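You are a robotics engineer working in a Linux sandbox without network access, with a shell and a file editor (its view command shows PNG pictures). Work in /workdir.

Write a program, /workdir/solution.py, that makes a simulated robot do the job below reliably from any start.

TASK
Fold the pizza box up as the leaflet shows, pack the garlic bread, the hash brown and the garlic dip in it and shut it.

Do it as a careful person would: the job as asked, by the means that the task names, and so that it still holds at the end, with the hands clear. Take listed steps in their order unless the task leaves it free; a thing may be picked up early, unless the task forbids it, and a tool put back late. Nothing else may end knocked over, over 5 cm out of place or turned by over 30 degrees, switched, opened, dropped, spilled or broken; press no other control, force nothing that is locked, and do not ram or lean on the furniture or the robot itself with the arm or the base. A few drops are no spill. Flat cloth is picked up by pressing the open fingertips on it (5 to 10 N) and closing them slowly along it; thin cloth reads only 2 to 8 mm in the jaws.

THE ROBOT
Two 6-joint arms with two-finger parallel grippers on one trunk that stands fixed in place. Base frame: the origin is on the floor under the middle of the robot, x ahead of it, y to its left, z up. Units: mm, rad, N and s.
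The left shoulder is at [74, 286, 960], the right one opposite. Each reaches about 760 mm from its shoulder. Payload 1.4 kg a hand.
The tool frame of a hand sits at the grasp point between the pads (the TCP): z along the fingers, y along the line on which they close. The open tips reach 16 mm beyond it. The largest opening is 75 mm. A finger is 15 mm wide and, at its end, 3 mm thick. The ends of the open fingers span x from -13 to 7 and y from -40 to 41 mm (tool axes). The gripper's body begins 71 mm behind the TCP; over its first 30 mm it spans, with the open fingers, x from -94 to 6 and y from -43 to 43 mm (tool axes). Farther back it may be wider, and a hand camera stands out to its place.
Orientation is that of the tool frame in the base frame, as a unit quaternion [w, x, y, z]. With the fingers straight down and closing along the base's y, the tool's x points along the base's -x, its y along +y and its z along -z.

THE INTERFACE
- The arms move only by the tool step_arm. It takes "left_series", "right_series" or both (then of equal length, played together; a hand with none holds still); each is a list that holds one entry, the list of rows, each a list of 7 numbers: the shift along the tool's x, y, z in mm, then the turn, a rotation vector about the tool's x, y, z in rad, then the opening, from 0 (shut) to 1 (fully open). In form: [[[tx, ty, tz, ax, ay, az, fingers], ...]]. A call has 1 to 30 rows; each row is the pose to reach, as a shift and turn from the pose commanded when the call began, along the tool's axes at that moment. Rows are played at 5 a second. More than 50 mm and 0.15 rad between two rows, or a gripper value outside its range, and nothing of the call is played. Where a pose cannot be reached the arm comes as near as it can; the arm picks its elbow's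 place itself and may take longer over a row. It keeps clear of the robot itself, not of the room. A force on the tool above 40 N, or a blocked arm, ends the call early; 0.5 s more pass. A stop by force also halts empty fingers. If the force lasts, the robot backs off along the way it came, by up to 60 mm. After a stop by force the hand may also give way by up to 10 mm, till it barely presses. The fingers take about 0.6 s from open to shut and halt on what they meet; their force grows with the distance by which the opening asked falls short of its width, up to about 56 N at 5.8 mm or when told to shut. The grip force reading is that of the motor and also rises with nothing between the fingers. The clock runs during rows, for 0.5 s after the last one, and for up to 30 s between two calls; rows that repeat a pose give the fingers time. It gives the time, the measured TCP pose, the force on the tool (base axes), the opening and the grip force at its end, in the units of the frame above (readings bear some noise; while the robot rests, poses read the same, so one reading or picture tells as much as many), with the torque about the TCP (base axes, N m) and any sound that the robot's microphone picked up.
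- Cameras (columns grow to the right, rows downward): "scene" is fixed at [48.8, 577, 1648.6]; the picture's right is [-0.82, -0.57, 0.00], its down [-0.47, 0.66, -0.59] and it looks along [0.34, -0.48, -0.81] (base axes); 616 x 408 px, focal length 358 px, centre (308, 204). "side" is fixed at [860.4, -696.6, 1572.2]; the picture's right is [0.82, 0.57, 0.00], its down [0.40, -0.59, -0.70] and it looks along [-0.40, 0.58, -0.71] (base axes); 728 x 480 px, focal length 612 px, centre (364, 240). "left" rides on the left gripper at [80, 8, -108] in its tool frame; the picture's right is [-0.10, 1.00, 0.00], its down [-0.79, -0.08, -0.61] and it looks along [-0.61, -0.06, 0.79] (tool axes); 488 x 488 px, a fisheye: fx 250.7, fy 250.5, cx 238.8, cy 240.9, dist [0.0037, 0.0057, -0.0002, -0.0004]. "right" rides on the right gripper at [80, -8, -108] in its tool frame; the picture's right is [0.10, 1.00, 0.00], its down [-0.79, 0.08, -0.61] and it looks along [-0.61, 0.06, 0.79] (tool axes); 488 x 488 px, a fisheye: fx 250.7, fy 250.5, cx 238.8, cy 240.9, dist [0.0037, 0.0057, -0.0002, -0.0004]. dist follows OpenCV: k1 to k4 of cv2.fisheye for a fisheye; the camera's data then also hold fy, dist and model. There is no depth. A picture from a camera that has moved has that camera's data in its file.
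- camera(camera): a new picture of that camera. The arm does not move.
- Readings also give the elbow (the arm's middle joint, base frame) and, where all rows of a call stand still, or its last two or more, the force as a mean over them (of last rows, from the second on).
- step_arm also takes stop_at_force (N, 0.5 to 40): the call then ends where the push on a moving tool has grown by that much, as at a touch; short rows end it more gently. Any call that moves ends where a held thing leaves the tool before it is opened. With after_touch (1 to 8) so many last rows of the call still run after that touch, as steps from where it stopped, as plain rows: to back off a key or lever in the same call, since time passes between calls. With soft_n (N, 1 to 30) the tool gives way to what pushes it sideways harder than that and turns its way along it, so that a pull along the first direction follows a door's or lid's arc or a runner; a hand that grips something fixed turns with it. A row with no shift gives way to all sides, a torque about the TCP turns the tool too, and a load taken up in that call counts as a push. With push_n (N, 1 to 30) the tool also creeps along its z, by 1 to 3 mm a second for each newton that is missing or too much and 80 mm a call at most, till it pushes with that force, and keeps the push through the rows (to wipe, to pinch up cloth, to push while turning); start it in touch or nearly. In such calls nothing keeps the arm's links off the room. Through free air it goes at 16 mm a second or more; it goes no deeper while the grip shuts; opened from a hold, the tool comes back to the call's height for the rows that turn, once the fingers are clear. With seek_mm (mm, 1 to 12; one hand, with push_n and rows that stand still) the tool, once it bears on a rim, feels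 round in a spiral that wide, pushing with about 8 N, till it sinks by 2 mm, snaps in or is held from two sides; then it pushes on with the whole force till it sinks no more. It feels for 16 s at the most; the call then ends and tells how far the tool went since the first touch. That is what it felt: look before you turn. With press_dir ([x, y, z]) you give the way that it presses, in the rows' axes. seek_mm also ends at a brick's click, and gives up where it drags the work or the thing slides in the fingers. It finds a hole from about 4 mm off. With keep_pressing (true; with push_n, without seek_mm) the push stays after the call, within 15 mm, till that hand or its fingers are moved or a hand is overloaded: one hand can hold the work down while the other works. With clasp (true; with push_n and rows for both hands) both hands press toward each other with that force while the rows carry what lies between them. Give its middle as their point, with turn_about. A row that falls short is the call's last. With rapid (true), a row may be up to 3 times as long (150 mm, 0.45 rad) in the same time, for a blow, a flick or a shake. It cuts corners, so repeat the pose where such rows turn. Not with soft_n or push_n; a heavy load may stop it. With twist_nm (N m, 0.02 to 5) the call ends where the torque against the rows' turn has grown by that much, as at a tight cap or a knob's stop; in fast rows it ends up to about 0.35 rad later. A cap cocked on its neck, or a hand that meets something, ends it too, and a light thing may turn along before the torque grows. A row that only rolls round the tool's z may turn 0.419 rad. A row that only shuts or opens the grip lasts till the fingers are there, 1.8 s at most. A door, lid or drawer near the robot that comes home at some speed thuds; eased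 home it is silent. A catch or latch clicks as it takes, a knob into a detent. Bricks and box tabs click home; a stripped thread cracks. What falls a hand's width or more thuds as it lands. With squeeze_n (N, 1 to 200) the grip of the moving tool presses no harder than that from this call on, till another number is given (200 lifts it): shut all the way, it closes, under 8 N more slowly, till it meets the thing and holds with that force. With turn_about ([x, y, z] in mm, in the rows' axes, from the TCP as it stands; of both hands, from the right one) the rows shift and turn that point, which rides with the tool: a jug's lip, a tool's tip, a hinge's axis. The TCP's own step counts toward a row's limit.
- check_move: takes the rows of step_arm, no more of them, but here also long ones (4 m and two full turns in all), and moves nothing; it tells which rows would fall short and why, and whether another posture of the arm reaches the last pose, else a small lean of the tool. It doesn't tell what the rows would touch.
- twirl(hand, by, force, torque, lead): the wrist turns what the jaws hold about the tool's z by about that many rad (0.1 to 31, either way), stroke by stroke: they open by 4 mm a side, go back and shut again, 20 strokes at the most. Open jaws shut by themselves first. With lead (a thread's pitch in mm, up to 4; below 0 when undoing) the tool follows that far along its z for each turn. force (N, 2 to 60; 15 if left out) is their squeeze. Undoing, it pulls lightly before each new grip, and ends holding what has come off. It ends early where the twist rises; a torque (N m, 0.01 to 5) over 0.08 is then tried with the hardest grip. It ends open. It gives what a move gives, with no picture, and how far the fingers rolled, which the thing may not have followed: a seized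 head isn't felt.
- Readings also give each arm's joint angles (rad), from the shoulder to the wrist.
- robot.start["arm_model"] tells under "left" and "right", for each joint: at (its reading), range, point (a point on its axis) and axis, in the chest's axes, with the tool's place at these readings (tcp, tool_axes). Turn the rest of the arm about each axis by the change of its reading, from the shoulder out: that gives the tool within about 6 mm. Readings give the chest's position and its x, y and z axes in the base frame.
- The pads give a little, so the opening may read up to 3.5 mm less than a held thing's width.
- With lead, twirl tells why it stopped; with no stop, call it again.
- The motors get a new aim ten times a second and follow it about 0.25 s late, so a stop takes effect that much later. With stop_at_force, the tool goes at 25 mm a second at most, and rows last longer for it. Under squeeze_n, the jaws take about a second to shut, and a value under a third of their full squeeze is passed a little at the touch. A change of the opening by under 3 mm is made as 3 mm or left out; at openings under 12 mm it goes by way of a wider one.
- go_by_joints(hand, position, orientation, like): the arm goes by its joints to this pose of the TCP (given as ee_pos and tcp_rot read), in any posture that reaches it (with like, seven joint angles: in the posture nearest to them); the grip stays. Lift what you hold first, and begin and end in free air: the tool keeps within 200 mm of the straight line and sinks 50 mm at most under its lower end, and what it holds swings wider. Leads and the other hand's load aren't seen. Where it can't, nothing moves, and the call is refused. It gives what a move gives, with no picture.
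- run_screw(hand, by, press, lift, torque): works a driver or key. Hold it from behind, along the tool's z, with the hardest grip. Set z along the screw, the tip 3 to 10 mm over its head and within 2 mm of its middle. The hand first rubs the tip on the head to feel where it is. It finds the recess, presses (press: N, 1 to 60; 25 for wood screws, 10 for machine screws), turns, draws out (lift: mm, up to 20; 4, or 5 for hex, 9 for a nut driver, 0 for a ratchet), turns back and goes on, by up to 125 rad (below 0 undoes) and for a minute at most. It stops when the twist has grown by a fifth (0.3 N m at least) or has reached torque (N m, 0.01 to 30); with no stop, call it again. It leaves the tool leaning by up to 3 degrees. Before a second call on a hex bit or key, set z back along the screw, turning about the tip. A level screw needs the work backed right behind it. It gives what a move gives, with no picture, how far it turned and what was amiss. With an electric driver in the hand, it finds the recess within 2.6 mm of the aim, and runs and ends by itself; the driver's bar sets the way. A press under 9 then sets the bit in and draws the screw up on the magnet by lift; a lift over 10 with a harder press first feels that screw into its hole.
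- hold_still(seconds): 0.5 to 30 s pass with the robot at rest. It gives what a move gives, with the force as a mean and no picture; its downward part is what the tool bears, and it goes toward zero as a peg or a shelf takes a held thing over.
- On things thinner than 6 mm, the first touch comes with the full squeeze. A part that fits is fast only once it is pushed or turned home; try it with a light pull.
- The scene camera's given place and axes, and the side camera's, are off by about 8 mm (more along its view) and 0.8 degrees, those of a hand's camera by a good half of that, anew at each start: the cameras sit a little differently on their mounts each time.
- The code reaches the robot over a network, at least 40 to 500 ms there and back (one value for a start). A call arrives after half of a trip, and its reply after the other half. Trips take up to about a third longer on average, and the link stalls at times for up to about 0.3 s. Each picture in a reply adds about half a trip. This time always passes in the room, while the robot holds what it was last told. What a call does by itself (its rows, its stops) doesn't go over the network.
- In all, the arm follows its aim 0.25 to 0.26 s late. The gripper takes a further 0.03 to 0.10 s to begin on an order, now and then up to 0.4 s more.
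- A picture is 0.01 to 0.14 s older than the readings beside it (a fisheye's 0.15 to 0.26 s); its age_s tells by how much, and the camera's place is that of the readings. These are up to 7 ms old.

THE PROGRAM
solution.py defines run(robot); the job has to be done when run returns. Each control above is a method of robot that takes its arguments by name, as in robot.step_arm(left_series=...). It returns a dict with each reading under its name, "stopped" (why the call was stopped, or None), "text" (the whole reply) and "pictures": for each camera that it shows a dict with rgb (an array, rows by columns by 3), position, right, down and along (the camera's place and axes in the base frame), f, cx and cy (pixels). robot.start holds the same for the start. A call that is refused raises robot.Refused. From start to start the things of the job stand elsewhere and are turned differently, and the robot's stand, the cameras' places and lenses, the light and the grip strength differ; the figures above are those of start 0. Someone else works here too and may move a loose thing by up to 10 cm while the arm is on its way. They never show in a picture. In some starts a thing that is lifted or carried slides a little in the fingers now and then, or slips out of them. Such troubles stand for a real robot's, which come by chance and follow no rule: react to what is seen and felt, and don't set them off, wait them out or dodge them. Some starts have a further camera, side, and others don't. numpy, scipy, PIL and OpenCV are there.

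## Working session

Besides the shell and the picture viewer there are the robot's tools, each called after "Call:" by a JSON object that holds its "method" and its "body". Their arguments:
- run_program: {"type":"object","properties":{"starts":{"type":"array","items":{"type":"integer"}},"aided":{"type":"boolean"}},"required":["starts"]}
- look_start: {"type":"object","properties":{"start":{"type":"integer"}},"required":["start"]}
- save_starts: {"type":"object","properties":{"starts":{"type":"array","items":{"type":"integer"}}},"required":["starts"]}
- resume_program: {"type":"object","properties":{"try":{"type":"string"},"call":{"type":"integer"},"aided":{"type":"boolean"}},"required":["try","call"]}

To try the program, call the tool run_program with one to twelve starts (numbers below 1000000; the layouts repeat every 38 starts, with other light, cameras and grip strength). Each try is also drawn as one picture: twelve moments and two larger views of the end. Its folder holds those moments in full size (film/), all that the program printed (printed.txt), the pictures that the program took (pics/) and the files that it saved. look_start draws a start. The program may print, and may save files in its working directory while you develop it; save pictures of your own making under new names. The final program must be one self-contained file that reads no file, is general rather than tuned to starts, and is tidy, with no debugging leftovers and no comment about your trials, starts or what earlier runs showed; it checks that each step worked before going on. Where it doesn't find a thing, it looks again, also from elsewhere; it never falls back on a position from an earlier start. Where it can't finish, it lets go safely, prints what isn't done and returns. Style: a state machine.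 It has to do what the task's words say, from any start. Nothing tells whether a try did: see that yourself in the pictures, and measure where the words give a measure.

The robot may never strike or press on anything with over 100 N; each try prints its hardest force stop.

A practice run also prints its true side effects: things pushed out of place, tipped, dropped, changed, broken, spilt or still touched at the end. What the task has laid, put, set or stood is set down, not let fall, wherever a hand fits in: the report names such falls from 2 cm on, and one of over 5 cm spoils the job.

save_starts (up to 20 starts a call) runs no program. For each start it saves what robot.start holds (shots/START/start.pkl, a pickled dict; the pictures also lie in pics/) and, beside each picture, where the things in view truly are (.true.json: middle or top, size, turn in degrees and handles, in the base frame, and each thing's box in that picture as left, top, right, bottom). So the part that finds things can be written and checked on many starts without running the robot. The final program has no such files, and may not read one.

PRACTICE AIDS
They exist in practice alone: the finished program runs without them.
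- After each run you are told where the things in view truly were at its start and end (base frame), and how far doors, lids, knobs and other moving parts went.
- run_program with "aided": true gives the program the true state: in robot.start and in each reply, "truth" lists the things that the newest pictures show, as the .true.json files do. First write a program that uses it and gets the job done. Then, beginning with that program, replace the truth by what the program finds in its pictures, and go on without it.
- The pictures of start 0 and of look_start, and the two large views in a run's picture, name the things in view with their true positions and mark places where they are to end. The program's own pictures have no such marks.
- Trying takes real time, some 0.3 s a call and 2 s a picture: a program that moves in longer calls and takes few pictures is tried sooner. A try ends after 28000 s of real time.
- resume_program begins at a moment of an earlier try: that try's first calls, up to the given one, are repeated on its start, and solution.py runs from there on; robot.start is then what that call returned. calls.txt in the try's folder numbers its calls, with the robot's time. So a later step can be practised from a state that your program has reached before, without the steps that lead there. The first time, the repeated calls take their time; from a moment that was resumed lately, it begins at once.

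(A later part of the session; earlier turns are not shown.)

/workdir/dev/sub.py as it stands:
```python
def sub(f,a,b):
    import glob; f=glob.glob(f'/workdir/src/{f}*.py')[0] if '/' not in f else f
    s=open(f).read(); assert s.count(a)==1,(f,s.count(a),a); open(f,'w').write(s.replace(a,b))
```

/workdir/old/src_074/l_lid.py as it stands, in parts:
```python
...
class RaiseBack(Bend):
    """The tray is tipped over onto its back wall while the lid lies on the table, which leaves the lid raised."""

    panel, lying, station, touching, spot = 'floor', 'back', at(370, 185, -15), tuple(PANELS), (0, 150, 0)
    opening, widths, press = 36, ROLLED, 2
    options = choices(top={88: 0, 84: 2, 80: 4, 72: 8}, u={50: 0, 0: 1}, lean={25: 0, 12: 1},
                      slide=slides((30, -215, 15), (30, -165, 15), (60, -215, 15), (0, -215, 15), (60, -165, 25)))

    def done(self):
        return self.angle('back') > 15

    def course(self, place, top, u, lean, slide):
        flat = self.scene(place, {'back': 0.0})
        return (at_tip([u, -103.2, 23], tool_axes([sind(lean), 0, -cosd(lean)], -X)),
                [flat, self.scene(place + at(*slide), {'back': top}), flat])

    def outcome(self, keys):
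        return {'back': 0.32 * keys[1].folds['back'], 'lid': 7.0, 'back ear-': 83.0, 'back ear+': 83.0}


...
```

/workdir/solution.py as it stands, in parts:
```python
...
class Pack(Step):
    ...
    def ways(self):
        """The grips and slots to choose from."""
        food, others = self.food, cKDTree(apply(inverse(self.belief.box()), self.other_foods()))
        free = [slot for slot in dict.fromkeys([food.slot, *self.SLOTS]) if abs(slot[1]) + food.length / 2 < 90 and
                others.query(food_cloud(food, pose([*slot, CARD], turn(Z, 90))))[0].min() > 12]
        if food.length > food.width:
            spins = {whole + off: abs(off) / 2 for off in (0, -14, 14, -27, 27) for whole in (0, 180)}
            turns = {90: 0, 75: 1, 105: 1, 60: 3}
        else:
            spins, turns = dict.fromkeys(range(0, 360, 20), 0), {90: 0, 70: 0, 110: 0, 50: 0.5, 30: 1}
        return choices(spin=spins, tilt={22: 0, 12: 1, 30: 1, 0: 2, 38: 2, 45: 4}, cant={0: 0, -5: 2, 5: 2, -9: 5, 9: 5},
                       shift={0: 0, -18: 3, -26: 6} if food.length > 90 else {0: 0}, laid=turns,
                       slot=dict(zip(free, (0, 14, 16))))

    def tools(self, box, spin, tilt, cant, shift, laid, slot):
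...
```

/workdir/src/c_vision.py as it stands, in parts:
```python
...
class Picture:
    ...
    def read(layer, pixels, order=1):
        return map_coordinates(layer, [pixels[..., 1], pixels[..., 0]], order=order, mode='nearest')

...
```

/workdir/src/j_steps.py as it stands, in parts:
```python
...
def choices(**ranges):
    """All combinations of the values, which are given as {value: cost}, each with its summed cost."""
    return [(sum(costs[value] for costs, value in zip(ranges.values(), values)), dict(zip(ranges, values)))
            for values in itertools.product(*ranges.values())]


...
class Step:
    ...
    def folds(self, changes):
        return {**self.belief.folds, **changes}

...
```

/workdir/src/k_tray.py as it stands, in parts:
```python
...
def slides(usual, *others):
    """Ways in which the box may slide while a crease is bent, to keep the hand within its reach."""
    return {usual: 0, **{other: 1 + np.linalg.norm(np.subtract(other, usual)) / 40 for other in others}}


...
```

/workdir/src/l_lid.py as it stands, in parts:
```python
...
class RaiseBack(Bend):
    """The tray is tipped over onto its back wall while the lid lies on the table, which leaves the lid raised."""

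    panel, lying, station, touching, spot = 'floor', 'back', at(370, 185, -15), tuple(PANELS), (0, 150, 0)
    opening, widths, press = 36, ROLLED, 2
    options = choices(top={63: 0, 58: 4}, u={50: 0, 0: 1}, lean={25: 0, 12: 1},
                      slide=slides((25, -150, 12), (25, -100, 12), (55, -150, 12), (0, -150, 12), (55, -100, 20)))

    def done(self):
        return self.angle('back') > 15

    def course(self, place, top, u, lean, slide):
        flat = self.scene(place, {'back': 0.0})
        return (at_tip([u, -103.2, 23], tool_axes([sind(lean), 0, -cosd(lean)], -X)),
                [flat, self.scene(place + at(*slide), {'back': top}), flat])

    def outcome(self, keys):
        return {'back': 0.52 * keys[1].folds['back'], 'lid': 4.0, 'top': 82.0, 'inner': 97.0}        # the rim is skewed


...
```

```bash
cd /workdir && cat src/j_steps.py
```

```text
# --------------------------------------------------------------------------
# Steps in general, and moving the box
# --------------------------------------------------------------------------

class Moved(Failed):
    """A thing is no longer where the plan had it."""


SHIFTS = [(math.hypot(x / 30, y / 40, yaw / 9), at(x, y, yaw))
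          for x in range(-80, 101, 20) for y in range(-90, 121, 30) for yaw in range(-24, 25, 8)]
FRONT_PARTS = ('front', 'top', 'inner', 'front ear-', 'front ear+')
ONE_CARD, ROLLED = (1.0, 5.0), (6.0, 12.0)        # what the jaws read on a wall, and on the finished front wall
RIM = np.array([0, -102.0, 52.0])        # the middle of the finished front wall's top


def choices(**ranges):
    """All combinations of the values, which are given as {value: cost}, each with its summed cost."""
    return [(sum(costs[value] for costs, value in zip(ranges.values(), values)), dict(zip(ranges, values)))
            for values in itertools.product(*ranges.values())]


EITHER_WAY = {1: 0, -1: 0}        # the side on which the hand has its camera


class Step:
    """A state of the job.

    It can be done in several ways, its `options`.  `moments` tells how one would go with the box at some
    place, so that a way with room is picked, if need be with the box near its `station`; `act` goes that way.
    """

    hand, station, touching, attempts = 'left', None, (), 5
    options = choices()
    spot = (0, 0, 0)        # where on the box the step's work shows

    def __init__(self, hands):
        self.hands, self.belief, self.room = hands, hands.belief, hands.room
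        self.before, self.after = {}, {}

    def angle(self, name):
        return self.belief.folds[name]

    def folds(self, changes):
        return {**self.belief.folds, **changes}

    def moment(self, tool, width, box, folds=None, bears=None, hand=None, touching=None):
        return Moment(hand or self.hand, tool, width, box, folds or self.belief.folds,
                      self.touching if touching is None else touching, bears, self.hands.grip is not None)

    def obstacles(self):
        return self.room.cloud

    def suits(self, place):
        """Whether the step makes sense at all with the box at this place."""
        return True

    def mover(self, place):
        if self.hands.grip is not None:
            return Carry(self.hands, place)
        return (Slide if self.angle('inner') > 75 and self.angle('front') > 82 else Drag)(self.hands, place)

    def choose(self, moving=None):
        """The best option for its cost, and the place that it needs the box at, if that is worth `moving` it."""
        here, cloud = self.belief.place(), self.obstacles()
        places = [(0, None)] + [(moving + cost, self.station + shift) for cost, shift in (SHIFTS if moving else [])]
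        pairs = [(far + cost, k, option) for k, (far, _) in enumerate(places) for cost, option in self.options]
        best, choice, reachable = -np.inf, None, {0: self.suits(here)}
        for cost, k, option in sorted(pairs, key=lambda pair: pair[0]):
            if AMPLE - cost <= best:
                break
            place, floor = places[k][1], max(LEAST if moving else 0, best + cost)
            if reachable.get(k, True):
                margin = self.hands.margin(self.moments(place if k else here, **option), floor, cloud)
                if margin > floor and k not in reachable:
                    reachable[k] = self.mover(place).choose() is not None
                if margin > floor and reachable[k]:
                    best, choice = margin - cost, (option, place)
        return choice

    def prepare(self):
        for moving in (4, 8, 16, None) if self.station is not None else (None,):
            choice = self.choose(moving)
            if choice is None:
                raise Failed('there is no room for the hands')
            option, place = choice
            if place is None:
                return option
            self.mover(place).run()

    def run(self):
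        self.before, self.after = {}, {}
        option = self.prepare()
        self.hands.park(OTHER[self.hand])
        self.act(**option)

    def approach(self, tool, opening, hand=None):
        """Brings a hand near, and from there takes a last look at the box."""
        hand, planned = hand or self.hand, self.belief.box()
        self.hands.travel(hand, tool, opening)
        if not (self.hands.look(hand) or self.hands.look('scene')):
            raise Failed('the box is not seen where it was')
        if (np.array(gap(planned, self.belief.box())) > [15, 0.09]).any():
            raise Moved('the box has moved')

    def begin(self, outcome):
        """From here on the folds may be anywhere between what they were and this outcome."""
        self.before, self.after = {name: self.angle(name) for name in outcome}, outcome

    def review(self, place, doubt=6.0, guesses=(), camera=None):
        """Looks how the step has left the box: at this place with the folds it aimed at, or as in the guesses."""
        self.belief.expect_box(place)
        self.belief.expect_folds(self.after, doubt)
        if not self.hands.look(camera or self.hand, guesses):
            self.hands.inspect(self.hand, self.spot, guesses)

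    def recover(self):
        """After a failure: frees the hands, and sees what has become of the box."""
        free = HANDS[::-1] if self.hands.grip is None else ['right']
        for hand in free:
            self.hands.let_go(hand)
        self.hands.park(OTHER[free[-1]])
        self.belief.expect_box(self.belief.place() * (1 if self.hands.grip is not None else at(1, 1, 1)))
        for name in self.after:
            a, b = self.before[name], self.after[name]
            self.belief.expect_folds({name: (a + b) / 2}, max(6.0, abs(a - b) / 6))
        self.hands.inspect(free[-1], self.spot, [self.before, self.after] if self.after else [])


class Drag(Step):
    """Slides the box over the table under the open fingertips, which press on its floor."""

    BULGES = {0: 0, -30: 1, -60: 2}
    options = choices(spot={(0, 0, CARD): 0, (-40, 20, CARD): 1, (-55, 55, CARD): 2},
                      spin={0: 0, -35: 1, 35: 1}, tilt={0: 0, 20: 2}, bulge=BULGES)

    def __init__(self, hands, goal):
        super().__init__(hands)
        self.goal = goal
        if np.linalg.norm((goal - self.belief.place())[:2]) < 25:        # the box turns along only while it slides
            self.options = [(cost + 3 * (option['bulge'] == 0), option) for cost, option in self.options]

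    def way(self, place, bulge):
        """The box's poses on a way that bulges toward the robot."""
        return [placed(mix(place, self.goal, k) + at(bulge * min(1, 5 * k, 4 - 4 * k))) for k in np.linspace(0, 1, 6)]

    def course(self, place, spot, spin, tilt, bulge):
        return at_tip(spot, turn(Z, spin) @ turn(Y, -tilt) @ tool_axes(-Z, -X)), self.way(place, bulge)

    def moments(self, place, **option):
        grip, boxes = self.course(place, **option)
        return ([self.moment(box @ grip, OPEN, box, bears=apply(box, option['spot'])) for box in boxes] +
                [self.moment(raised(box @ grip, 80), OPEN, box) for box in boxes[::5]])

    def act(self, **option):
        grip, boxes = self.course(self.belief.place(), **option)
        self.approach(raised(boxes[0] @ grip, 70), OPEN)
        grip, boxes = self.course(self.belief.place(), **option)
        start, end = boxes[0] @ grip, boxes[-1] @ grip
        ways = [(b @ grip - a @ grip)[:3, 3] for a, b in zip(boxes, boxes[1:])]
        slide = [Stop(box @ grip, push=-10 * Z + 3.5 * way / max(np.linalg.norm(way), 2), pace=20)
                 for box, way in zip(boxes[1:], ways)]
        self.hands.trace(self.hand, [Stop(raised(start, 8), pace=30), Stop(start, push=-10 * Z, rows=2), *slide,
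                                     *slide[-1:] * 2, Stop(end, push=-8 * Z), Stop(raised(end, 80), rows=2),
                                     Stop(raised(end, 80))])
        self.review(self.goal)


class Slide(Drag):
    """Slides the finished tray over the table by its front wall."""

    touching = FRONT_PARTS
    options = choices(u={0: 0, 50: 1, -50: 1}, flip=EITHER_WAY, lean={0: 0, 20: 1}, bulge=Drag.BULGES)

    def course(self, place, u, flip, lean, bulge):
        axes = tool_axes([flip * sind(lean), 0, -cosd(lean)], -flip * X)
        return at_tip([u, RIM[1] - 1, RIM[2] - 22], axes), self.way(place, bulge)

    def moments(self, place, **option):
        grip, boxes = self.course(place, **option)
        return ([self.moment(box @ grip, ROLLED[1], box) for box in boxes] +
                [self.moment(backed(box @ grip, back), 36, box) for box in boxes[::5] for back in (0, 66)])

    def act(self, **option):
        hands = self.hands
        self.approach(backed(self.belief.box() @ self.course(self.belief.place(), **option)[0], 60), 36)
        grip, boxes = self.course(self.belief.place(), **option)
        start, end = boxes[0] @ grip, boxes[-1] @ grip
        hands.trace(self.hand, [Stop(start, pace=25), Stop(start), Stop(start, 0)], squeeze_n=25)
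        hands.expect_width(self.hand, *ROLLED, 'front wall')
        slide = [Stop(raised(box @ grip, 3), pace=20) for box in boxes[1:]]
        hands.trace(self.hand, [*slide, Stop(end), *leave(end, 36, 66)])
        self.review(self.goal)


def pinch(spot, inward, flip):
    """The tool on a flat panel: a fingertip on each face at `spot`, pointing `inward`."""
    inward = unit([*inward, 0])
    return at_tip([*spot, CARD / 2], tool_axes(inward, flip * np.cross(Z, inward)))


def wall_grip(angle, v, depth, flip):
    """The tool, in the box's frame, pinching the near side wall `depth` mm from its crease."""
    return panel_pose('side-', {'side-': angle}) @ pinch((-SIDE_U - depth, v), (1, 0), flip)


def take_wall(step, v, depth, flip):
    """The left hand pinches the near side wall.  Gives its grip."""
    grip = wall_grip(np.clip(step.angle('side-'), 84, 90), v, depth, flip)
    step.approach(backed(step.belief.box() @ grip, 80 - depth), 36, 'left')
    tool = step.belief.box() @ grip
    step.hands.trace('left', [Stop(tool, pace=25), Stop(tool), Stop(tool, 0)], squeeze_n=200)
    step.hands.expect_width('left', *ONE_CARD, 'side wall')
    return grip


def leave(tool, opening=36, distance=60):
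    return [Stop(tool), Stop(tool, opening), Stop(backed(tool, distance)), Stop(backed(tool, distance))]


class TakeBox(Step):
    """The left hand takes the tray by its near side."""

    station, touching = at(380, 170, -15), ('side-',)
    GRIP = 20, 14, -1

    def done(self):
        return self.hands.grip is not None

    def moments(self, place):
        box = placed(place)
        tool = box @ wall_grip(90, *self.GRIP)
        return [self.moment(tool, 36, box), self.moment(backed(tool, 66), 36, box)]

    def act(self):
        self.hands.grip = take_wall(self, *self.GRIP)


class Carry(Step):
    """Swings the held box round on its front edge.  Half way, where the lid points away, it is `near` the robot."""

    touching = tuple(PANELS)
    options = choices(near={x: abs(x - 330) / 40 for x in range(290, 471, 20)}, aside={0: 0, 60: 2, 120: 4, -60: 3})

    def __init__(self, hands, goal):
        super().__init__(hands)
        self.goal = goal

    def course(self, start, near, aside):
        count = max(4, math.ceil(abs(self.goal[2] - start[2]) / 12))
        places = [mix(start, self.goal, share) for share in shares(count)]
        for k, place in enumerate(places[:-1]):
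            away = max(0, -sind(place[2])) * min(1, (k + 1) / 3, (count - k - 1) / 3)
            place[:2] += away * np.array([near - place[0], aside])
            place[3] = min(20, start[3] + 7 * (k + 1), self.goal[3] + 7 * (count - k - 1))
        return [placed(place) for place in places]

    def moments(self, place, **option):
        return [self.moment(box @ self.hands.grip, CARD, box, bears=apply(box, [0, FRONT_V, 0]))
                for box in self.course(place, **option)[::-1]]

    def act(self, **option):
        hands = self.hands
        stops = [Stop(box @ hands.grip) for box in self.course(self.belief.place(), **option)]
        try:
            hands.trace('left', stops + [Stop(stops[-1].tool, push=-Z, rows=3)])
        finally:
            self.belief.expect_box(place_of(hands.tool('left') @ inverse(hands.grip)))
            if not ONE_CARD[0] < hands.width('left') < ONE_CARD[1]:
                hands.grip = None
        if hands.grip is None:
            raise Failed('the box has slipped from the left hand')


class PutBox(Step):
    """Swings the box back, sets it down and lets go."""

    station, touching, spot = at(365, 145, -15), ('side-',), (0, 280, 60)

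    def done(self):
        return self.hands.grip is None

    def moments(self, place):
        box = placed(place * at(1, 1, 1))
        return [self.moment(backed(box @ self.hands.grip, 66), 36, box)._replace(held=False)]

    def suits(self, place):
        return abs(place[3]) < 5 and place[2] > -60

    def release(self):
        if not self.done():
            self.hands.trace('left', leave(placed(self.belief.place() * at(1, 1, 1)) @ self.hands.grip, distance=66))
            self.hands.grip = None

    def act(self):
        self.release()
        self.review(self.belief.place() * at(1, 1, 1))


# --------------------------------------------------------------------------
# Bending creases
# --------------------------------------------------------------------------

KEEPS = 0.59        # the share of a bend that stays when it has been held for some seconds
Scene = namedtuple('Scene', 'place folds')


def scenes_through(keys, degrees):
    """Scenes after the first key and through the others, in which no fold changes by more than so many degrees."""
    for a, b in zip(keys, keys[1:]):
        for share in shares(max(abs(b.folds[name] - a.folds[name]) for name in a.folds) / degrees):
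            folds = {name: mix(a.folds[name], b.folds[name], share) for name in a.folds}
            yield Scene(mix(a.place, b.place, share), folds)


class Bend(Step):
    """Pinches a panel, bends a crease well past its place, holds it till it has set, and eases it back.

    `course` gives the grip on the flat `panel` and the scenes passed, of which the last but one is the farthest.
    """

    lying = 'floor'        # the panel that stays on the table
    opening, leaving, hover, squeeze, widths, setting = 40, 36, 60, 200, ONE_CARD, 5
    press, lift = 0, 0        # meanwhile the box is pressed on the table (N), or eased off it to slide (mm)

    def scene(self, place, changes):
        return Scene(place, self.folds(changes))

    def box(self, scene):
        return placed(scene.place) @ inverse(panel_pose(self.lying, scene.folds))

    def tool(self, scene, grip):
        return self.box(scene) @ panel_pose(self.panel, scene.folds) @ grip

    def bearing(self, box):
        return None

    def pressure(self, box):
        return self.press

    def stop(self, scene, grip):
        tool, bears = self.tool(scene, grip), self.bearing(self.box(scene))
        return Stop(raised(tool, self.lift), push=-self.pressure(self.box(scene)) * Z,
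                    tip=TIP if bears is None else apply(inverse(tool), bears))

    def entry(self, place, grip, first):
        """The open hand round the panel as it stands, turned as in the first scene."""
        tip = apply(placed(place) @ panel_pose(self.panel, self.belief.folds) @ grip, TIP)
        return at_tip(tip, self.tool(first, grip)[:3, :3])

    def take(self, entry, first):
        self.hands.trace(self.hand, [Stop(entry, pace=25), Stop(entry), Stop(first, self.widths[1] + 15, rows=2),
                                     Stop(first, 0, rows=2)], squeeze_n=self.squeeze)

    def leave(self, tool):
        return leave(tool, self.leaving, self.hover)

    def moments(self, place, **option):
        grip, keys = self.course(place, **option)
        entry, box, last = self.entry(place, grip, keys[0]), placed(place), keys[-1]
        moments = [self.moment(tool, self.opening, box) for tool in (entry, backed(entry, self.hover))]
        for scene in [keys[0], *scenes_through(keys, 25)][::-1]:
            box = self.box(scene)
            moments.append(self.moment(self.tool(scene, grip), self.widths[1], box, scene.folds, self.bearing(box)))
        away = self.leave(self.tool(last, grip))[-1].tool
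        return moments + [self.moment(away, self.leaving, self.box(last), last.folds)]

    def grasp(self, **option):
        for near in (False, True):
            grip, keys = self.course(self.belief.place(), **option)
            entry = self.entry(self.belief.place(), grip, keys[0])
            if not near:
                self.approach(backed(entry, self.hover), self.opening)
        self.take(entry, self.tool(keys[0], grip))
        return grip, keys

    def act(self, **option):
        hands, hand = self.hands, self.hand
        grip, keys = self.grasp(**option)
        hands.expect_width(hand, *self.widths, self.panel)
        self.begin(self.outcome(keys))
        up = [self.stop(scene, grip) for scene in scenes_through(keys[:-1], 7)]
        hands.trace(hand, up + up[-1:] * 2)
        hands.wait(self.setting)
        self.belief.expect_box(keys[-2].place)
        hands.expect_width(hand, *self.widths, self.panel)
        down = [self.stop(scene, grip) for scene in scenes_through(keys[-2:], 7)]
        hands.trace(hand, down + self.leave(self.tool(keys[-1], grip)))
        self.review(keys[-1].place)
```

```bash
cd /workdir && python3 - <<'E'
exec(open('dev/sub.py').read())
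sub('l_', """    options = choices(top={63: 0, 58: 4}, u={50: 0, 0: 1}, lean={25: 0, 12: 1},
                      slide=slides((25, -150, 12), (25, -100, 12), (55, -150, 12), (0, -150, 12), (55, -100, 20)))""",
"""    options = choices(top={88: 0, 84: 2, 80: 4, 72: 8}, u={50: 0, 0: 1}, lean={25: 0, 12: 1},
                      slide=slides((30, -215, 15), (30, -165, 15), (60, -215, 15), (0, -215, 15), (60, -165, 25)))""")
sub('l_', "{'back': 0.52 * keys[1].folds['back'], 'lid': 4.0, 'top': 82.0", "{'back': 0.32 * keys[1].folds['back'], 'lid': 7.0, 'top': 82.0")
E
cat src/m_job.py; cat src/f_robot.py
```

```text
# --------------------------------------------------------------------------
# The survey, and the job as a state machine
# --------------------------------------------------------------------------

def sight_food(hands, view, name, middle, reach):
    """Looks for a food in one view: in the box, on the board or on the table.  Notes and gives its pose, or None."""
    room, box, foot = hands.room, hands.belief.box(), BOARD_TOP
    for _ in range(2):
        where, score = find_food(view, FOODS[name], foot, middle, reach)
        middle, reach = where[:2, 3], 24
        if (np.abs(apply(inverse(box), where[:3, 3])[:2]) < 100).all():
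            foot = TABLE + CARD
        elif room.board is not None and (np.abs(apply(inverse(room.board), where[:3, 3])) > BOARD.max(0))[:2].any():
            foot = TABLE
    where = where if score > 0.58 else None
    room.note_food(name, where, box)
    return where


def locate_foods(hands, names):
    """Looks from above with the right hand, then with the fixed cameras, till all these foods are seen."""
    def views():
        for y in (-250, -120, -380, hands.belief.place()[1]):
            yield from map(hands.view, hands.tour('right', np.array([420, y, TABLE]), [(250, 0, 22, 0)]))
        hands.park('right')
        yield from (hands.view(hands.picture(camera)) for camera in hands.fixed)

    hands.park('left')
    for view in views():
        names = [name for name in names if sight_food(hands, view, name, (480, -130), 380) is None]
        if not names:
            return
    raise Failed(f'the {" and the ".join(names)} cannot be found')


class Survey(Step):
    """Finds the blank and what stands round it, and measures the arms and cameras against the blank."""

    attempts, finished = 3, False

    def done(self):
        return self.finished

    def find_blank(self, pictures):
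        found = [find_box(self.hands.view(picture), {}, at(420, 150), (200, 250, 60)) for picture in pictures]
        place, score = max(found, key=lambda result: result[1])
        self.belief.expect_box(place, 15)
        return score > 0.5

    def measure(self, hand, spot):
        """Gives the pictures that were taken on the way."""
        pictures, seen = [], 0
        for picture in self.hands.tour(hand, apply(self.belief.box(), spot)):
            if hand not in self.hands.mounted:
                self.hands.fit_mount(picture)
            seen += self.hands.recognise(picture)
            pictures.append(picture)
        if seen < 2:
            raise Failed(f'the {hand} hand does not see the blank')
        return pictures

    def run(self):
        hands, room = self.hands, self.room
        pictures = [hands.picture(camera) for camera in (*HANDS, *hands.fixed)]
        for picture in pictures[:2]:
            hands.fit_mount(picture)
        if not self.find_blank(pictures):
            hands.park(*HANDS)
            if not self.find_blank([hands.picture(camera) for camera in ('left', *hands.fixed)]):
                raise Failed('the blank cannot be found')
        pictures = pictures[:1] + self.measure('left', (0, 0, 0))
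        ahead = [*hands.tour('left', np.array([330, 250, TABLE]), [(260, 0, 65, 0)])]
        hands.park(*HANDS)
        fixed = [hands.picture(camera) for camera in hands.fixed]
        for picture in fixed:
            hands.recognise(picture)
        place, score = find_leaflet([hands.view(picture) for picture in ahead + fixed])
        room.leaflet = placed(at(*place)) if score > 0.45 else None
        pictures += fixed + [hands.picture(hand) for hand in HANDS]
        room.edge = find_table_edge([hands.view(picture) for picture in pictures], self.belief.place()[0] - 120)[0]
        room.update()
        self.measure('right', (-20, -170, 0))
        locate_foods(hands, list(FOODS))
        spots = np.array([where[:2, 3] for where in room.foods.values()])
        row = np.linalg.svd(spots - spots.mean(0))[2][0]
        room.board = placed(at(*spots.mean(0), math.degrees(math.atan2(row[1], row[0]))))
        room.update()
        self.finished = True

    def recover(self):
        self.hands.park(*HANDS)


class Job:
    """The state machine.  A state is left for the next once its step is seen to be done; where the step fails,
    the hands are freed and the machine goes on from the state that is named for that, or from the same."""

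    def __init__(self, robot):
        self.robot, self.hands = robot, Hands(robot)
        table = [
            # state, its step, and the state after a failure
            ('survey', Survey),
            ('lift the near ear', partial(LiftEar, end='-')),
            ('start the near side', partial(StartSide, end='-'), 'lift the near ear'),
            ('lift the far ear', partial(LiftEar, end='+')),
            ('start the far side', partial(StartSide, end='+'), 'lift the far ear'),
            ('fold the far side', partial(FoldSide, end='+'), 'lift the far ear'),
            ('fold the near side', partial(FoldSide, end='-'), 'lift the near ear'),
            ('fold the far front ear', partial(FoldEar, name='front ear+')),
            ('fold the near front ear', partial(FoldEar, name='front ear-')),
            ('fold the far back ear', partial(FoldEar, name='back ear+')),
            ('fold the near back ear', partial(FoldEar, name='back ear-')),
            ('raise the front wall', RaiseFront),
            ('crease the rim', CreaseRim, 'raise the front wall'),
            ('roll the front wall over', RollFront, 'fold the far side'),
            ('press the tabs home', PressRim, 'roll the front wall over'),
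            ('raise the back wall', RaiseBack),
            ('press the rim level', PressRim),
            ('take the box up', TakeBox),
            ('fold the first wing', partial(FoldWing, end='-'), 'take the box up'),
            ('fold the second wing', partial(FoldWing, end='+'), 'take the box up'),
            ('put the box down', PutBox),
            ('fold the flap', FoldFlap),
            ('set the box ready', Align),
            *((f'pack the {name}', partial(Pack, name=name)) for name in FOODS),
            ('shut the lid', Shut, 'fold the flap'),
        ]
        self.states = [state for state, *_ in table]
        self.steps = {state: step(self.hands) for state, step, *_ in table}
        self.after_success = dict(zip(self.states, self.states[1:] + [None]))
        self.after_failure = {state: (*back, state)[0] for state, _, *back in table}
        self.attempts = Counter()

    def advance(self, state):
        """Works at a state once, and gives the next."""
        step = self.steps[state]
        if step.done():
            return self.after_success[state]
        if self.attempts[state] >= step.attempts:
            raise Failed(f'cannot {state}')
        try:
            self.attempts[state] += 1
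            step.run()
        except Moved as trouble:
            print(f'{state}: {trouble}')
            self.attempts[state] -= 0.7
        except (Failed, self.robot.Refused) as trouble:
            print(f'{state}: {trouble}')
            self.recover(step)
            return self.after_failure[state]
        return state

    def recover(self, step):
        for _ in range(2):
            with contextlib.suppress(Failed, self.robot.Refused):
                return step.recover()
        return step.recover()

    def run(self):
        state = self.states[0]
        try:
            while state is not None:
                state = self.advance(state)
            print('The box is folded, packed and shut.')
        except (Failed, self.robot.Refused) as trouble:
            print(f'Giving up: {trouble}.  Not done: ' + ', '.join(self.states[self.states.index(state):]) + '.')
        self.withdraw()

    def withdraw(self):
        hands = self.hands
        for move in partial(hands.park, 'right'), self.steps['put the box down'].release, partial(hands.park, 'left'):
            with contextlib.suppress(Failed, self.robot.Refused):
                move()


def run(robot):
    Job(robot).run()


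# --------------------------------------------------------------------------
# Moving the arms
# --------------------------------------------------------------------------

OTHER = {'left': 'right', 'right': 'left'}


class Failed(Exception):
    """A step did not work."""


def at_tip(point, axes, tip=TIP):
    """The tool pose with these axes whose fingertip is at the point."""
    return pose(np.asarray(point, float) - axes @ tip, axes)


class Stop:
    """A true tool pose on a hand's way.

    The joints are soft, so the command leads by as much as makes the point `tip` exert the force `push`.
    The way there takes `rows` rows or more, of `pace` mm at most; it is straight, or a `swing` of the joints.
    """

    def __init__(self, tool, opening=None, push=(0, 0, 0), tip=TIP, rows=1, pace=46, swing=False):
        self.tool, self.opening, self.push, self.tip = tool, opening, np.asarray(push, float), tip
        self.rows, self.pace, self.swing = rows, pace, swing


def read_pose(reply, hand):
    w, x, y, z = reply[hand + '_tcp_rot']
    return pose(reply[hand + '_ee_pos'], Rotation.from_quat([x, y, z, w]).as_matrix())


class Body:
    """The robot, moved in true places by way of the belief."""

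    def __init__(self, robot):
        self.robot, self.reply = robot, robot.start
        start = robot.start
        self.chains = {hand: Chain(start['arm_model'][hand], np.array(start['chest position'])) for hand in HANDS}
        self.belief = Belief(self.chains)
        self.commands = {hand: read_pose(start, hand) for hand in HANDS}
        self.openings = {hand: start[hand + '_gripper_width'] for hand in HANDS}
        self.barred = {hand: [] for hand in HANDS}        # poses that an arm has refused to reach
        self.clicks, self.at_rest = 0, True

    def angles(self, hand):
        return np.array(self.reply[hand + '_joint angles'])[JOINTS]

    def width(self, hand):
        return self.reply[hand + '_gripper_width']

    def load(self, hand):
        return np.r_[self.reply[hand + '_force'], self.reply[hand + '_moment']]

    def tool(self, hand):
        return self.belief.truly(hand, self.angles(hand), self.load(hand)) @ read_pose(self.reply, hand)

    def note(self, reply):
        self.reply = reply
        self.clicks += reply['text'].count('click')

    def wait(self, seconds):
        self.note(self.robot.hold_still(seconds=seconds))
        self.at_rest = True

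    def play(self, hand, commands, openings, gripping=True, **options):
        """Sends commanded poses, one a row.  Unless `gripping`, it is no fault if the jaws lose touch."""
        self.at_rest, other = False, OTHER[hand]
        while commands:
            steps = [inverse(self.commands[hand]) @ command for command in commands[:30]]
            rows = [[*step[:3, 3].tolist(), *rotation_vector(step[:3, :3]).tolist(), float(np.clip(width / OPEN, 0, 1))]
                    for step, width in zip(steps, openings)]
            self.note(self.robot.step_arm(**{hand + '_series': [rows]}, **options))
            short = [line for line in self.reply['text'].split('\n') if 'out of reach' in line]
            trouble = self.reply['stopped'] or ''.join(short)
            row = re.search(r'row (\d+)', trouble)
            done = int(row.group(1)) if row else len(rows)
            reached, self.openings[hand], kept = commands[done - 1], openings[done - 1], self.commands[other]
            self.commands[hand] = read_pose(self.reply, hand) if trouble else reached
            commands, openings = commands[done:], openings[done:]
            if self.reply['stopped']:        # the other arm then stays where it is, too
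                self.commands[other] = read_pose(self.reply, other)
            if short:
                self.barred[hand].append(reached)
            if trouble and (gripping or 'held thing left' not in trouble):
                raise Failed(f'the {hand} arm stopped: {trouble}')
            if trouble:
                self.play(other, [blend(self.commands[other], kept, k) for k in shares(3)], [self.openings[other]] * 3)
                commands = [blend(self.commands[hand], reached, share) for share in shares(3)] + commands
                openings = [self.openings[hand]] * 3 + openings

    def trace(self, hand, stops, **options):
        """Goes from one Stop to the next."""
        chain, commands, openings = self.chains[hand], [self.commands[hand]], [self.openings[hand]]
        for stop in stops:
            load = np.r_[stop.push, np.cross(stop.tool[:3, :3] @ stop.tip, stop.push) / 1000]
            start, goal = commands[-1], self.belief.order(hand, stop.tool, load)
            way = chain.sweep(start, goal) if stop.swing else lambda share: blend(start, goal, share)
            fine = [way(share) for share in np.linspace(0, 1, 7)]
            longest = (np.array([gap(a, b) for a, b in zip(fine, fine[1:])]) / [stop.pace, 0.135]).max()
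            count = max(stop.rows, math.ceil(6 * longest))
            commands += [way(share) for share in shares(count)]
            openings += [openings[-1] if stop.opening is None else stop.opening] * count
        self.play(hand, commands[1:], openings[1:], **options)

    def expect_width(self, hand, low, high, what):
        if not low < self.width(hand) < high:
            raise Failed(f'the {hand} hand does not hold the {what} (opening {self.width(hand):.0f} mm)')
```

```bash
cd /workdir && cat src/i_hands.py; cat dev/mk
```

```text
# --------------------------------------------------------------------------
# Looking at the box, and finding ways for the hands
# --------------------------------------------------------------------------

AMPLE, LEAST = 10.0, 2.0        # margins: mm of room, or hundredths of a rad from a joint's limit
PARKED = {'left': pose([250, 480, 1000], tool_axes(-Z, -X)), 'right': pose([250, -400, 1000], tool_axes(-Z, -X))}
VIEWS = (140, 0, 15, 0), (120, 65, 15, 15), (120, -65, 15, -15), (100, 0, 40, 0)        # height, roll, tilt, lean

# A moment of a planned move.  The hand may be at the panels `touching`, and it presses the point `bears` on the table.
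Moment = namedtuple('Moment', 'hand tool width box folds touching bears held')


class Hands(Body):
    """The robot with its eyes open."""

    def __init__(self, robot):
        super().__init__(robot)
        self.room = Room()
        self.grip = None        # the left tool in the box's frame, while it holds the box up
        self.mounts = {hand: inverse(read_pose(robot.start, hand)) @ Picture(robot.start['pictures'][hand]).eye
                       for hand in HANDS}
        self.mounted = set()        # the hands whose camera has been measured against the fingers
        self.fixed = [camera for camera in ('scene', 'side') if camera in robot.start['pictures']]

    def fit_mount(self, picture):
        result = fit_mount(picture, self.mounts[picture.camera])
        if result is not None and picture.camera not in self.mounted:
            self.belief.reset(picture.camera, *result)
            self.mounted.add(picture.camera)

    def arm(self, hand):
        return arm_hulls(self.chains[hand], self.tool(hand), self.width(hand))

    def surroundings(self, hand):
        return np.vstack([self.room.cloud, filled(self.arm(OTHER[hand]))])

    def picture(self, camera):
        """A new picture, with the robot's own parts masked.  Pictures lag, so the arms rest first."""
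        if not self.at_rest:
            self.wait(0.6)
        data = self.robot.camera(camera=camera)['pictures'][camera]
        picture = Picture(data, camera, self.angles(camera) if camera in HANDS else None)
        into = inverse(self.belief.camera(picture))
        hulls = [apply(into, hull) for hand in HANDS if hand != camera for hull in self.arm(hand)]
        picture.hide([hull for hull in hulls if (hull[:, 2] > 0).all()])
        if camera in HANDS:
            into = inverse(remounted(self.mounts[camera], self.belief.part(camera)))
            picture.hide([apply(into, hull) for hull in hand_hulls(self.width(camera))[:6]])
        return picture

    def view(self, picture):
        return picture, self.belief.camera(picture)

    def recognise(self, picture, guesses=()):
        """Fits the box to a picture, from the believed folds and from each guess.  Tells whether it was seen."""
        belief = self.belief
        belief.loosen('box', at(3, 3, 1))
        starts = [{**belief.folds, **guess} for guess in ({}, *guesses)]
        fit = max((belief.fit(picture, folds) for folds in starts), key=lambda fit: fit.score)
        if fit.share < 0.55 and self.grip is None:
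            place = find_box(self.view(picture), belief.folds, belief.place(), (130, 130, 36))[0]
            fits = [belief.supposing(place).fit(picture, folds) for folds in starts]
            fit = max(fit, *fits, key=lambda fit: fit.score)
        if fit.share < 0.42 or fit.count < 35:
            return False
        belief.accept(fit)
        return True

    def look(self, camera, guesses=()):
        return self.recognise(self.picture(camera), guesses)

    def viewpoint(self, hand, point, height, roll, tilt, lean):
        """A pose above the point or, if the arm has no room there, nearer to it; or None."""
        out, cloud = unit((point - self.chains[hand].points[0]) * [1, 1, 0]), self.surroundings(hand)
        axes = tool_axes(turn(np.cross(out, Z), tilt) @ turn(out, lean) @ -Z, turn(Z, roll) @ -out)
        for back, up in itertools.product((0, -50, 50, 100, 150, 200), (0, 60)):
            tool = at_tip(point + (height + up) * Z - back * out, axes)
            moment = Moment(hand, tool, OPEN, self.belief.box(), self.belief.folds, (), None, True)
            if self.margin([moment], AMPLE - 1, cloud) >= AMPLE:
                return tool
        return None

    def tour(self, hand, point, views=VIEWS):
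        """Takes the hand from viewpoint to viewpoint, and gives a picture from each."""
        for view in views:
            tool = self.viewpoint(hand, point, *view)
            if tool is not None:
                self.travel(hand, tool)
                yield self.picture(hand)

    def inspect(self, hand, spot=(0, 0, 0), guesses=()):
        """Looks for the box from above this spot of it until it is seen, and then from afar."""
        for _ in range(2):
            point = apply(self.belief.box(), spot)
            if any(self.recognise(picture, guesses) for picture in self.tour(hand, point)):
                return
            if self.grip is not None:        # the jaws tell where it is
                self.look('scene', guesses)
                return
            self.park(*HANDS)
            view = self.view(self.picture('scene'))
            self.belief.expect_box(find_box(view, self.belief.folds, self.belief.place(), (200, 250, 60))[0], 15)
        raise Failed('the box is not to be seen')

    def margins(self, moments, cloud):
        for moment in moments:
            yield 100 * self.belief.slack(moment.hand, moment.tool)
            if moment.bears is not None:
                yield moment.bears[0] - self.room.edge - 6
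            for barred in self.barred[moment.hand]:
                yield AMPLE * (max(np.array(gap(moment.tool, barred)) / [45, 0.35]) - 0.8)
        for hand, tool, width, box, folds, touching, _, held in moments:
            yield clearance(self.chains[hand], tool, width, np.vstack([cloud, box_cloud(box, folds, touching)]))
            if gap(box, self.belief.box())[0] > 15:
                yield self.room.box_margin(box, folds, held)

    def margin(self, moments, floor, cloud=None):
        """The least margin that hands, joints and box have at these moments; below `floor`, only roughly."""
        least = AMPLE
        for value in self.margins(moments, self.room.cloud if cloud is None else cloud):
            least = min(least, value)
            if least <= floor:
                break
        return least

    def travel(self, hand, goal, opening=OPEN):
        """Swings the empty hand to a pose, over or round whatever is in the way."""
        chain, start, width = self.chains[hand], self.tool(hand), self.width(hand)
        cloud = np.vstack([self.surroundings(hand), box_cloud(self.belief.box(), self.belief.folds)])
        at_ends = min(clearance(chain, start, width, cloud), clearance(chain, goal, opening, cloud))

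        def free(a, b, wide, needed):
            leg = chain.sweep(a, b)
            return all(clearance(chain, leg(share), wide, cloud) > needed for share in shares(12)[::-1])

        def exits(tool, top, wide, needed):
            outward, rise = unit((tool[:3, 3] - chain.points[0]) * [1, 1, 0]), max(0, top - tool[2, 3])
            vias = [pose(out * outward + rise * Z) @ backed(tool, back)
                    for out, back in ((0, 0), (0, 50), (50, 0), (-50, 0), (100, 0), (-50, 50), (-100, 0))]
            vias += [chain.forward(chain.solve([tool])[0] - rise / 300 * np.array([0, *joints, 0, 0]))
                     for joints in ((1, 0, 0), (1.5, -1, 0), (0.5, 0, 1))]        # by leaning the arm back
            return [via for via in vias if self.belief.slack(hand, via) > 0.05 and free(tool, via, wide, needed)]

        def ways():
            for needed in (min(at_ends - 2, 14), min(at_ends - 2, 5)):
                if free(start, goal, max(width, opening), needed):
                    yield []
                for top in np.arange(min(start[2, 3], goal[2, 3]) + 30, 1230, 35):
                    ends = exits(start, top, width, needed), exits(goal, top, opening, needed)
                    for out, into in itertools.product(*ends):
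                        if free(out, into, max(width, opening), needed):
                            yield [Stop(out, swing=True), Stop(into, opening, swing=True)]

        way = next(ways(), None)
        if way is None:
            raise Failed(f'the {hand} hand has no free way')
        self.trace(hand, way + [Stop(goal, opening, swing=True), Stop(goal)], gripping=False, squeeze_n=200)

    def park(self, *hands):
        for hand in hands:
            if gap(self.tool(hand), PARKED[hand])[0] > 40 and not (hand == 'left' and self.grip is not None):
                self.travel(hand, PARKED[hand])

    def let_go(self, hand):
        """Eases a hand that is down at the work, opens it, and draws it back along its fingers."""
        tool = raised(self.tool(hand), 1)
        if gap(tool, PARKED[hand])[0] < 40:
            return
        ways = [raised(backed(tool, back), up) for back, up in ((60, 0), (40, 30), (15, 50), (0, 0))]
        away = next((way for way in ways if self.belief.slack(hand, way) > 0.02), tool)
        self.trace(hand, [Stop(tool, rows=2), Stop(tool), Stop(tool, min(OPEN, self.width(hand) + 30), rows=3),
                          Stop(away, pace=25), Stop(away)], gripping=False, squeeze_n=200)
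#!/bin/bash
# dev/mk final | dev/mk [-s "stop state"] [-v] [run call]
cd /workdir
if [ "$1" = final ]; then cat src/*.py > solution.py; exit; fi
cat src/*.py dev/rig.py > solution.py
while true; do case "$1" in
 -s) echo "STOP_AT='$2'" >> solution.py; shift 2;;
 -v) echo "VERBOSE=True" >> solution.py; shift;;
 -x) cat "$2" >> solution.py; shift 2;;
 *) break;; esac; done
if [ -n "$1" ]; then python3 - "$1" "$2" >> solution.py <<'P'
import sys,pickle,base64,zlib,glob
D=pickle.load(open(glob.glob(f'/workdir/runs/{sys.argv[1]}*/log.pkl')[0],'rb')); n=int(sys.argv[2])
print('RESUME=',(n,base64.b64encode(zlib.compress(D['snaps'][n]))))
P
fi
```

```bash
cd /workdir && cp -r src old/src_078 && dev/mk && (python3 dev/dry.py 3 22 2>&1 | tail -8) ; dev/mk final; awk 'length>120' solution.py | wc -l; awk 'length>120 {print FILENAME": "FNR}' src/*.py
```

```text
3 3 e310 t589 moves 8 cpu 20 pack garlic bread:m10/c16 OK
22 22 e160 t557 moves 6 cpu 64 lift near ear:m10/c9 start near side(Drag):m4/c0 start near side:m2/c0 start far side(Drag):m3/c0 raise front wall:m3/c0 roll front wall over:m3/c0 OK
1
src/l_lid.py: 217
```

```bash
cd /workdir && python3 - <<'E'
exec(open('dev/sub.py').read())
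sub('l_', """        return choices(spin=spins, tilt={22: 0, 12: 1, 30: 1, 0: 2, 38: 2, 45: 4}, cant={0: 0, -5: 2, 5: 2, -9: 5, 9: 5},
                       shift={0: 0, -18: 3, -26: 6} if food.length > 90 else {0: 0}, laid=turns,
                       slot=dict(zip(free, (0, 14, 16))))""",
"""        return choices(spin=spins, tilt={22: 0, 12: 1, 30: 1, 0: 2, 38: 2, 45: 4},
                       cant={0: 0, -5: 2, 5: 2, -9: 5, 9: 5},
                       shift={0: 0, -18: 3, -26: 6} if food.length > 90 else {0: 0}, laid=turns,
                       slot=dict(zip(free, (0, 14, 16))))""")
E
dev/mk final; awk 'length>120' solution.py | wc -l; python3 -c "import ast;ast.parse(open('solution.py').read())"; head -40 solution.py; cp solution.py old/solution_078.py; python3 -c "
for s in (1001,1012,1023,1034,1045,1056,1067,1078,1089,1100,1111,1122): print(s, s%38)"
```

```text
0
import contextlib
import copy
import itertools
import math
import re
from collections import Counter, namedtuple
from functools import partial

import cv2
import numpy as np
from scipy.linalg import block_diag
from scipy.ndimage import gaussian_filter, map_coordinates, maximum_filter1d, uniform_filter1d
from scipy.optimize import least_squares
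from scipy.spatial import ConvexHull, cKDTree
from scipy.spatial.transform import Rotation

X, Y, Z = np.eye(3)
HANDS = ('left', 'right')


# --------------------------------------------------------------------------
# Geometry (mm; poses are 4 x 4 matrices)
# --------------------------------------------------------------------------

def unit(v):
    v = np.asarray(v, float)
    return v / np.linalg.norm(v, axis=-1, keepdims=True)


def sind(degrees):
    return math.sin(math.radians(degrees))


def cosd(degrees):
    return math.cos(math.radians(degrees))


def rotation(vector):
    return cv2.Rodrigues(np.asarray(vector, float))[0]

1001 13
1012 24
1023 35
1034 8
1045 19
1056 30
1067 3
1078 14
1089 25
1100 36
1111 9
1122 20
```

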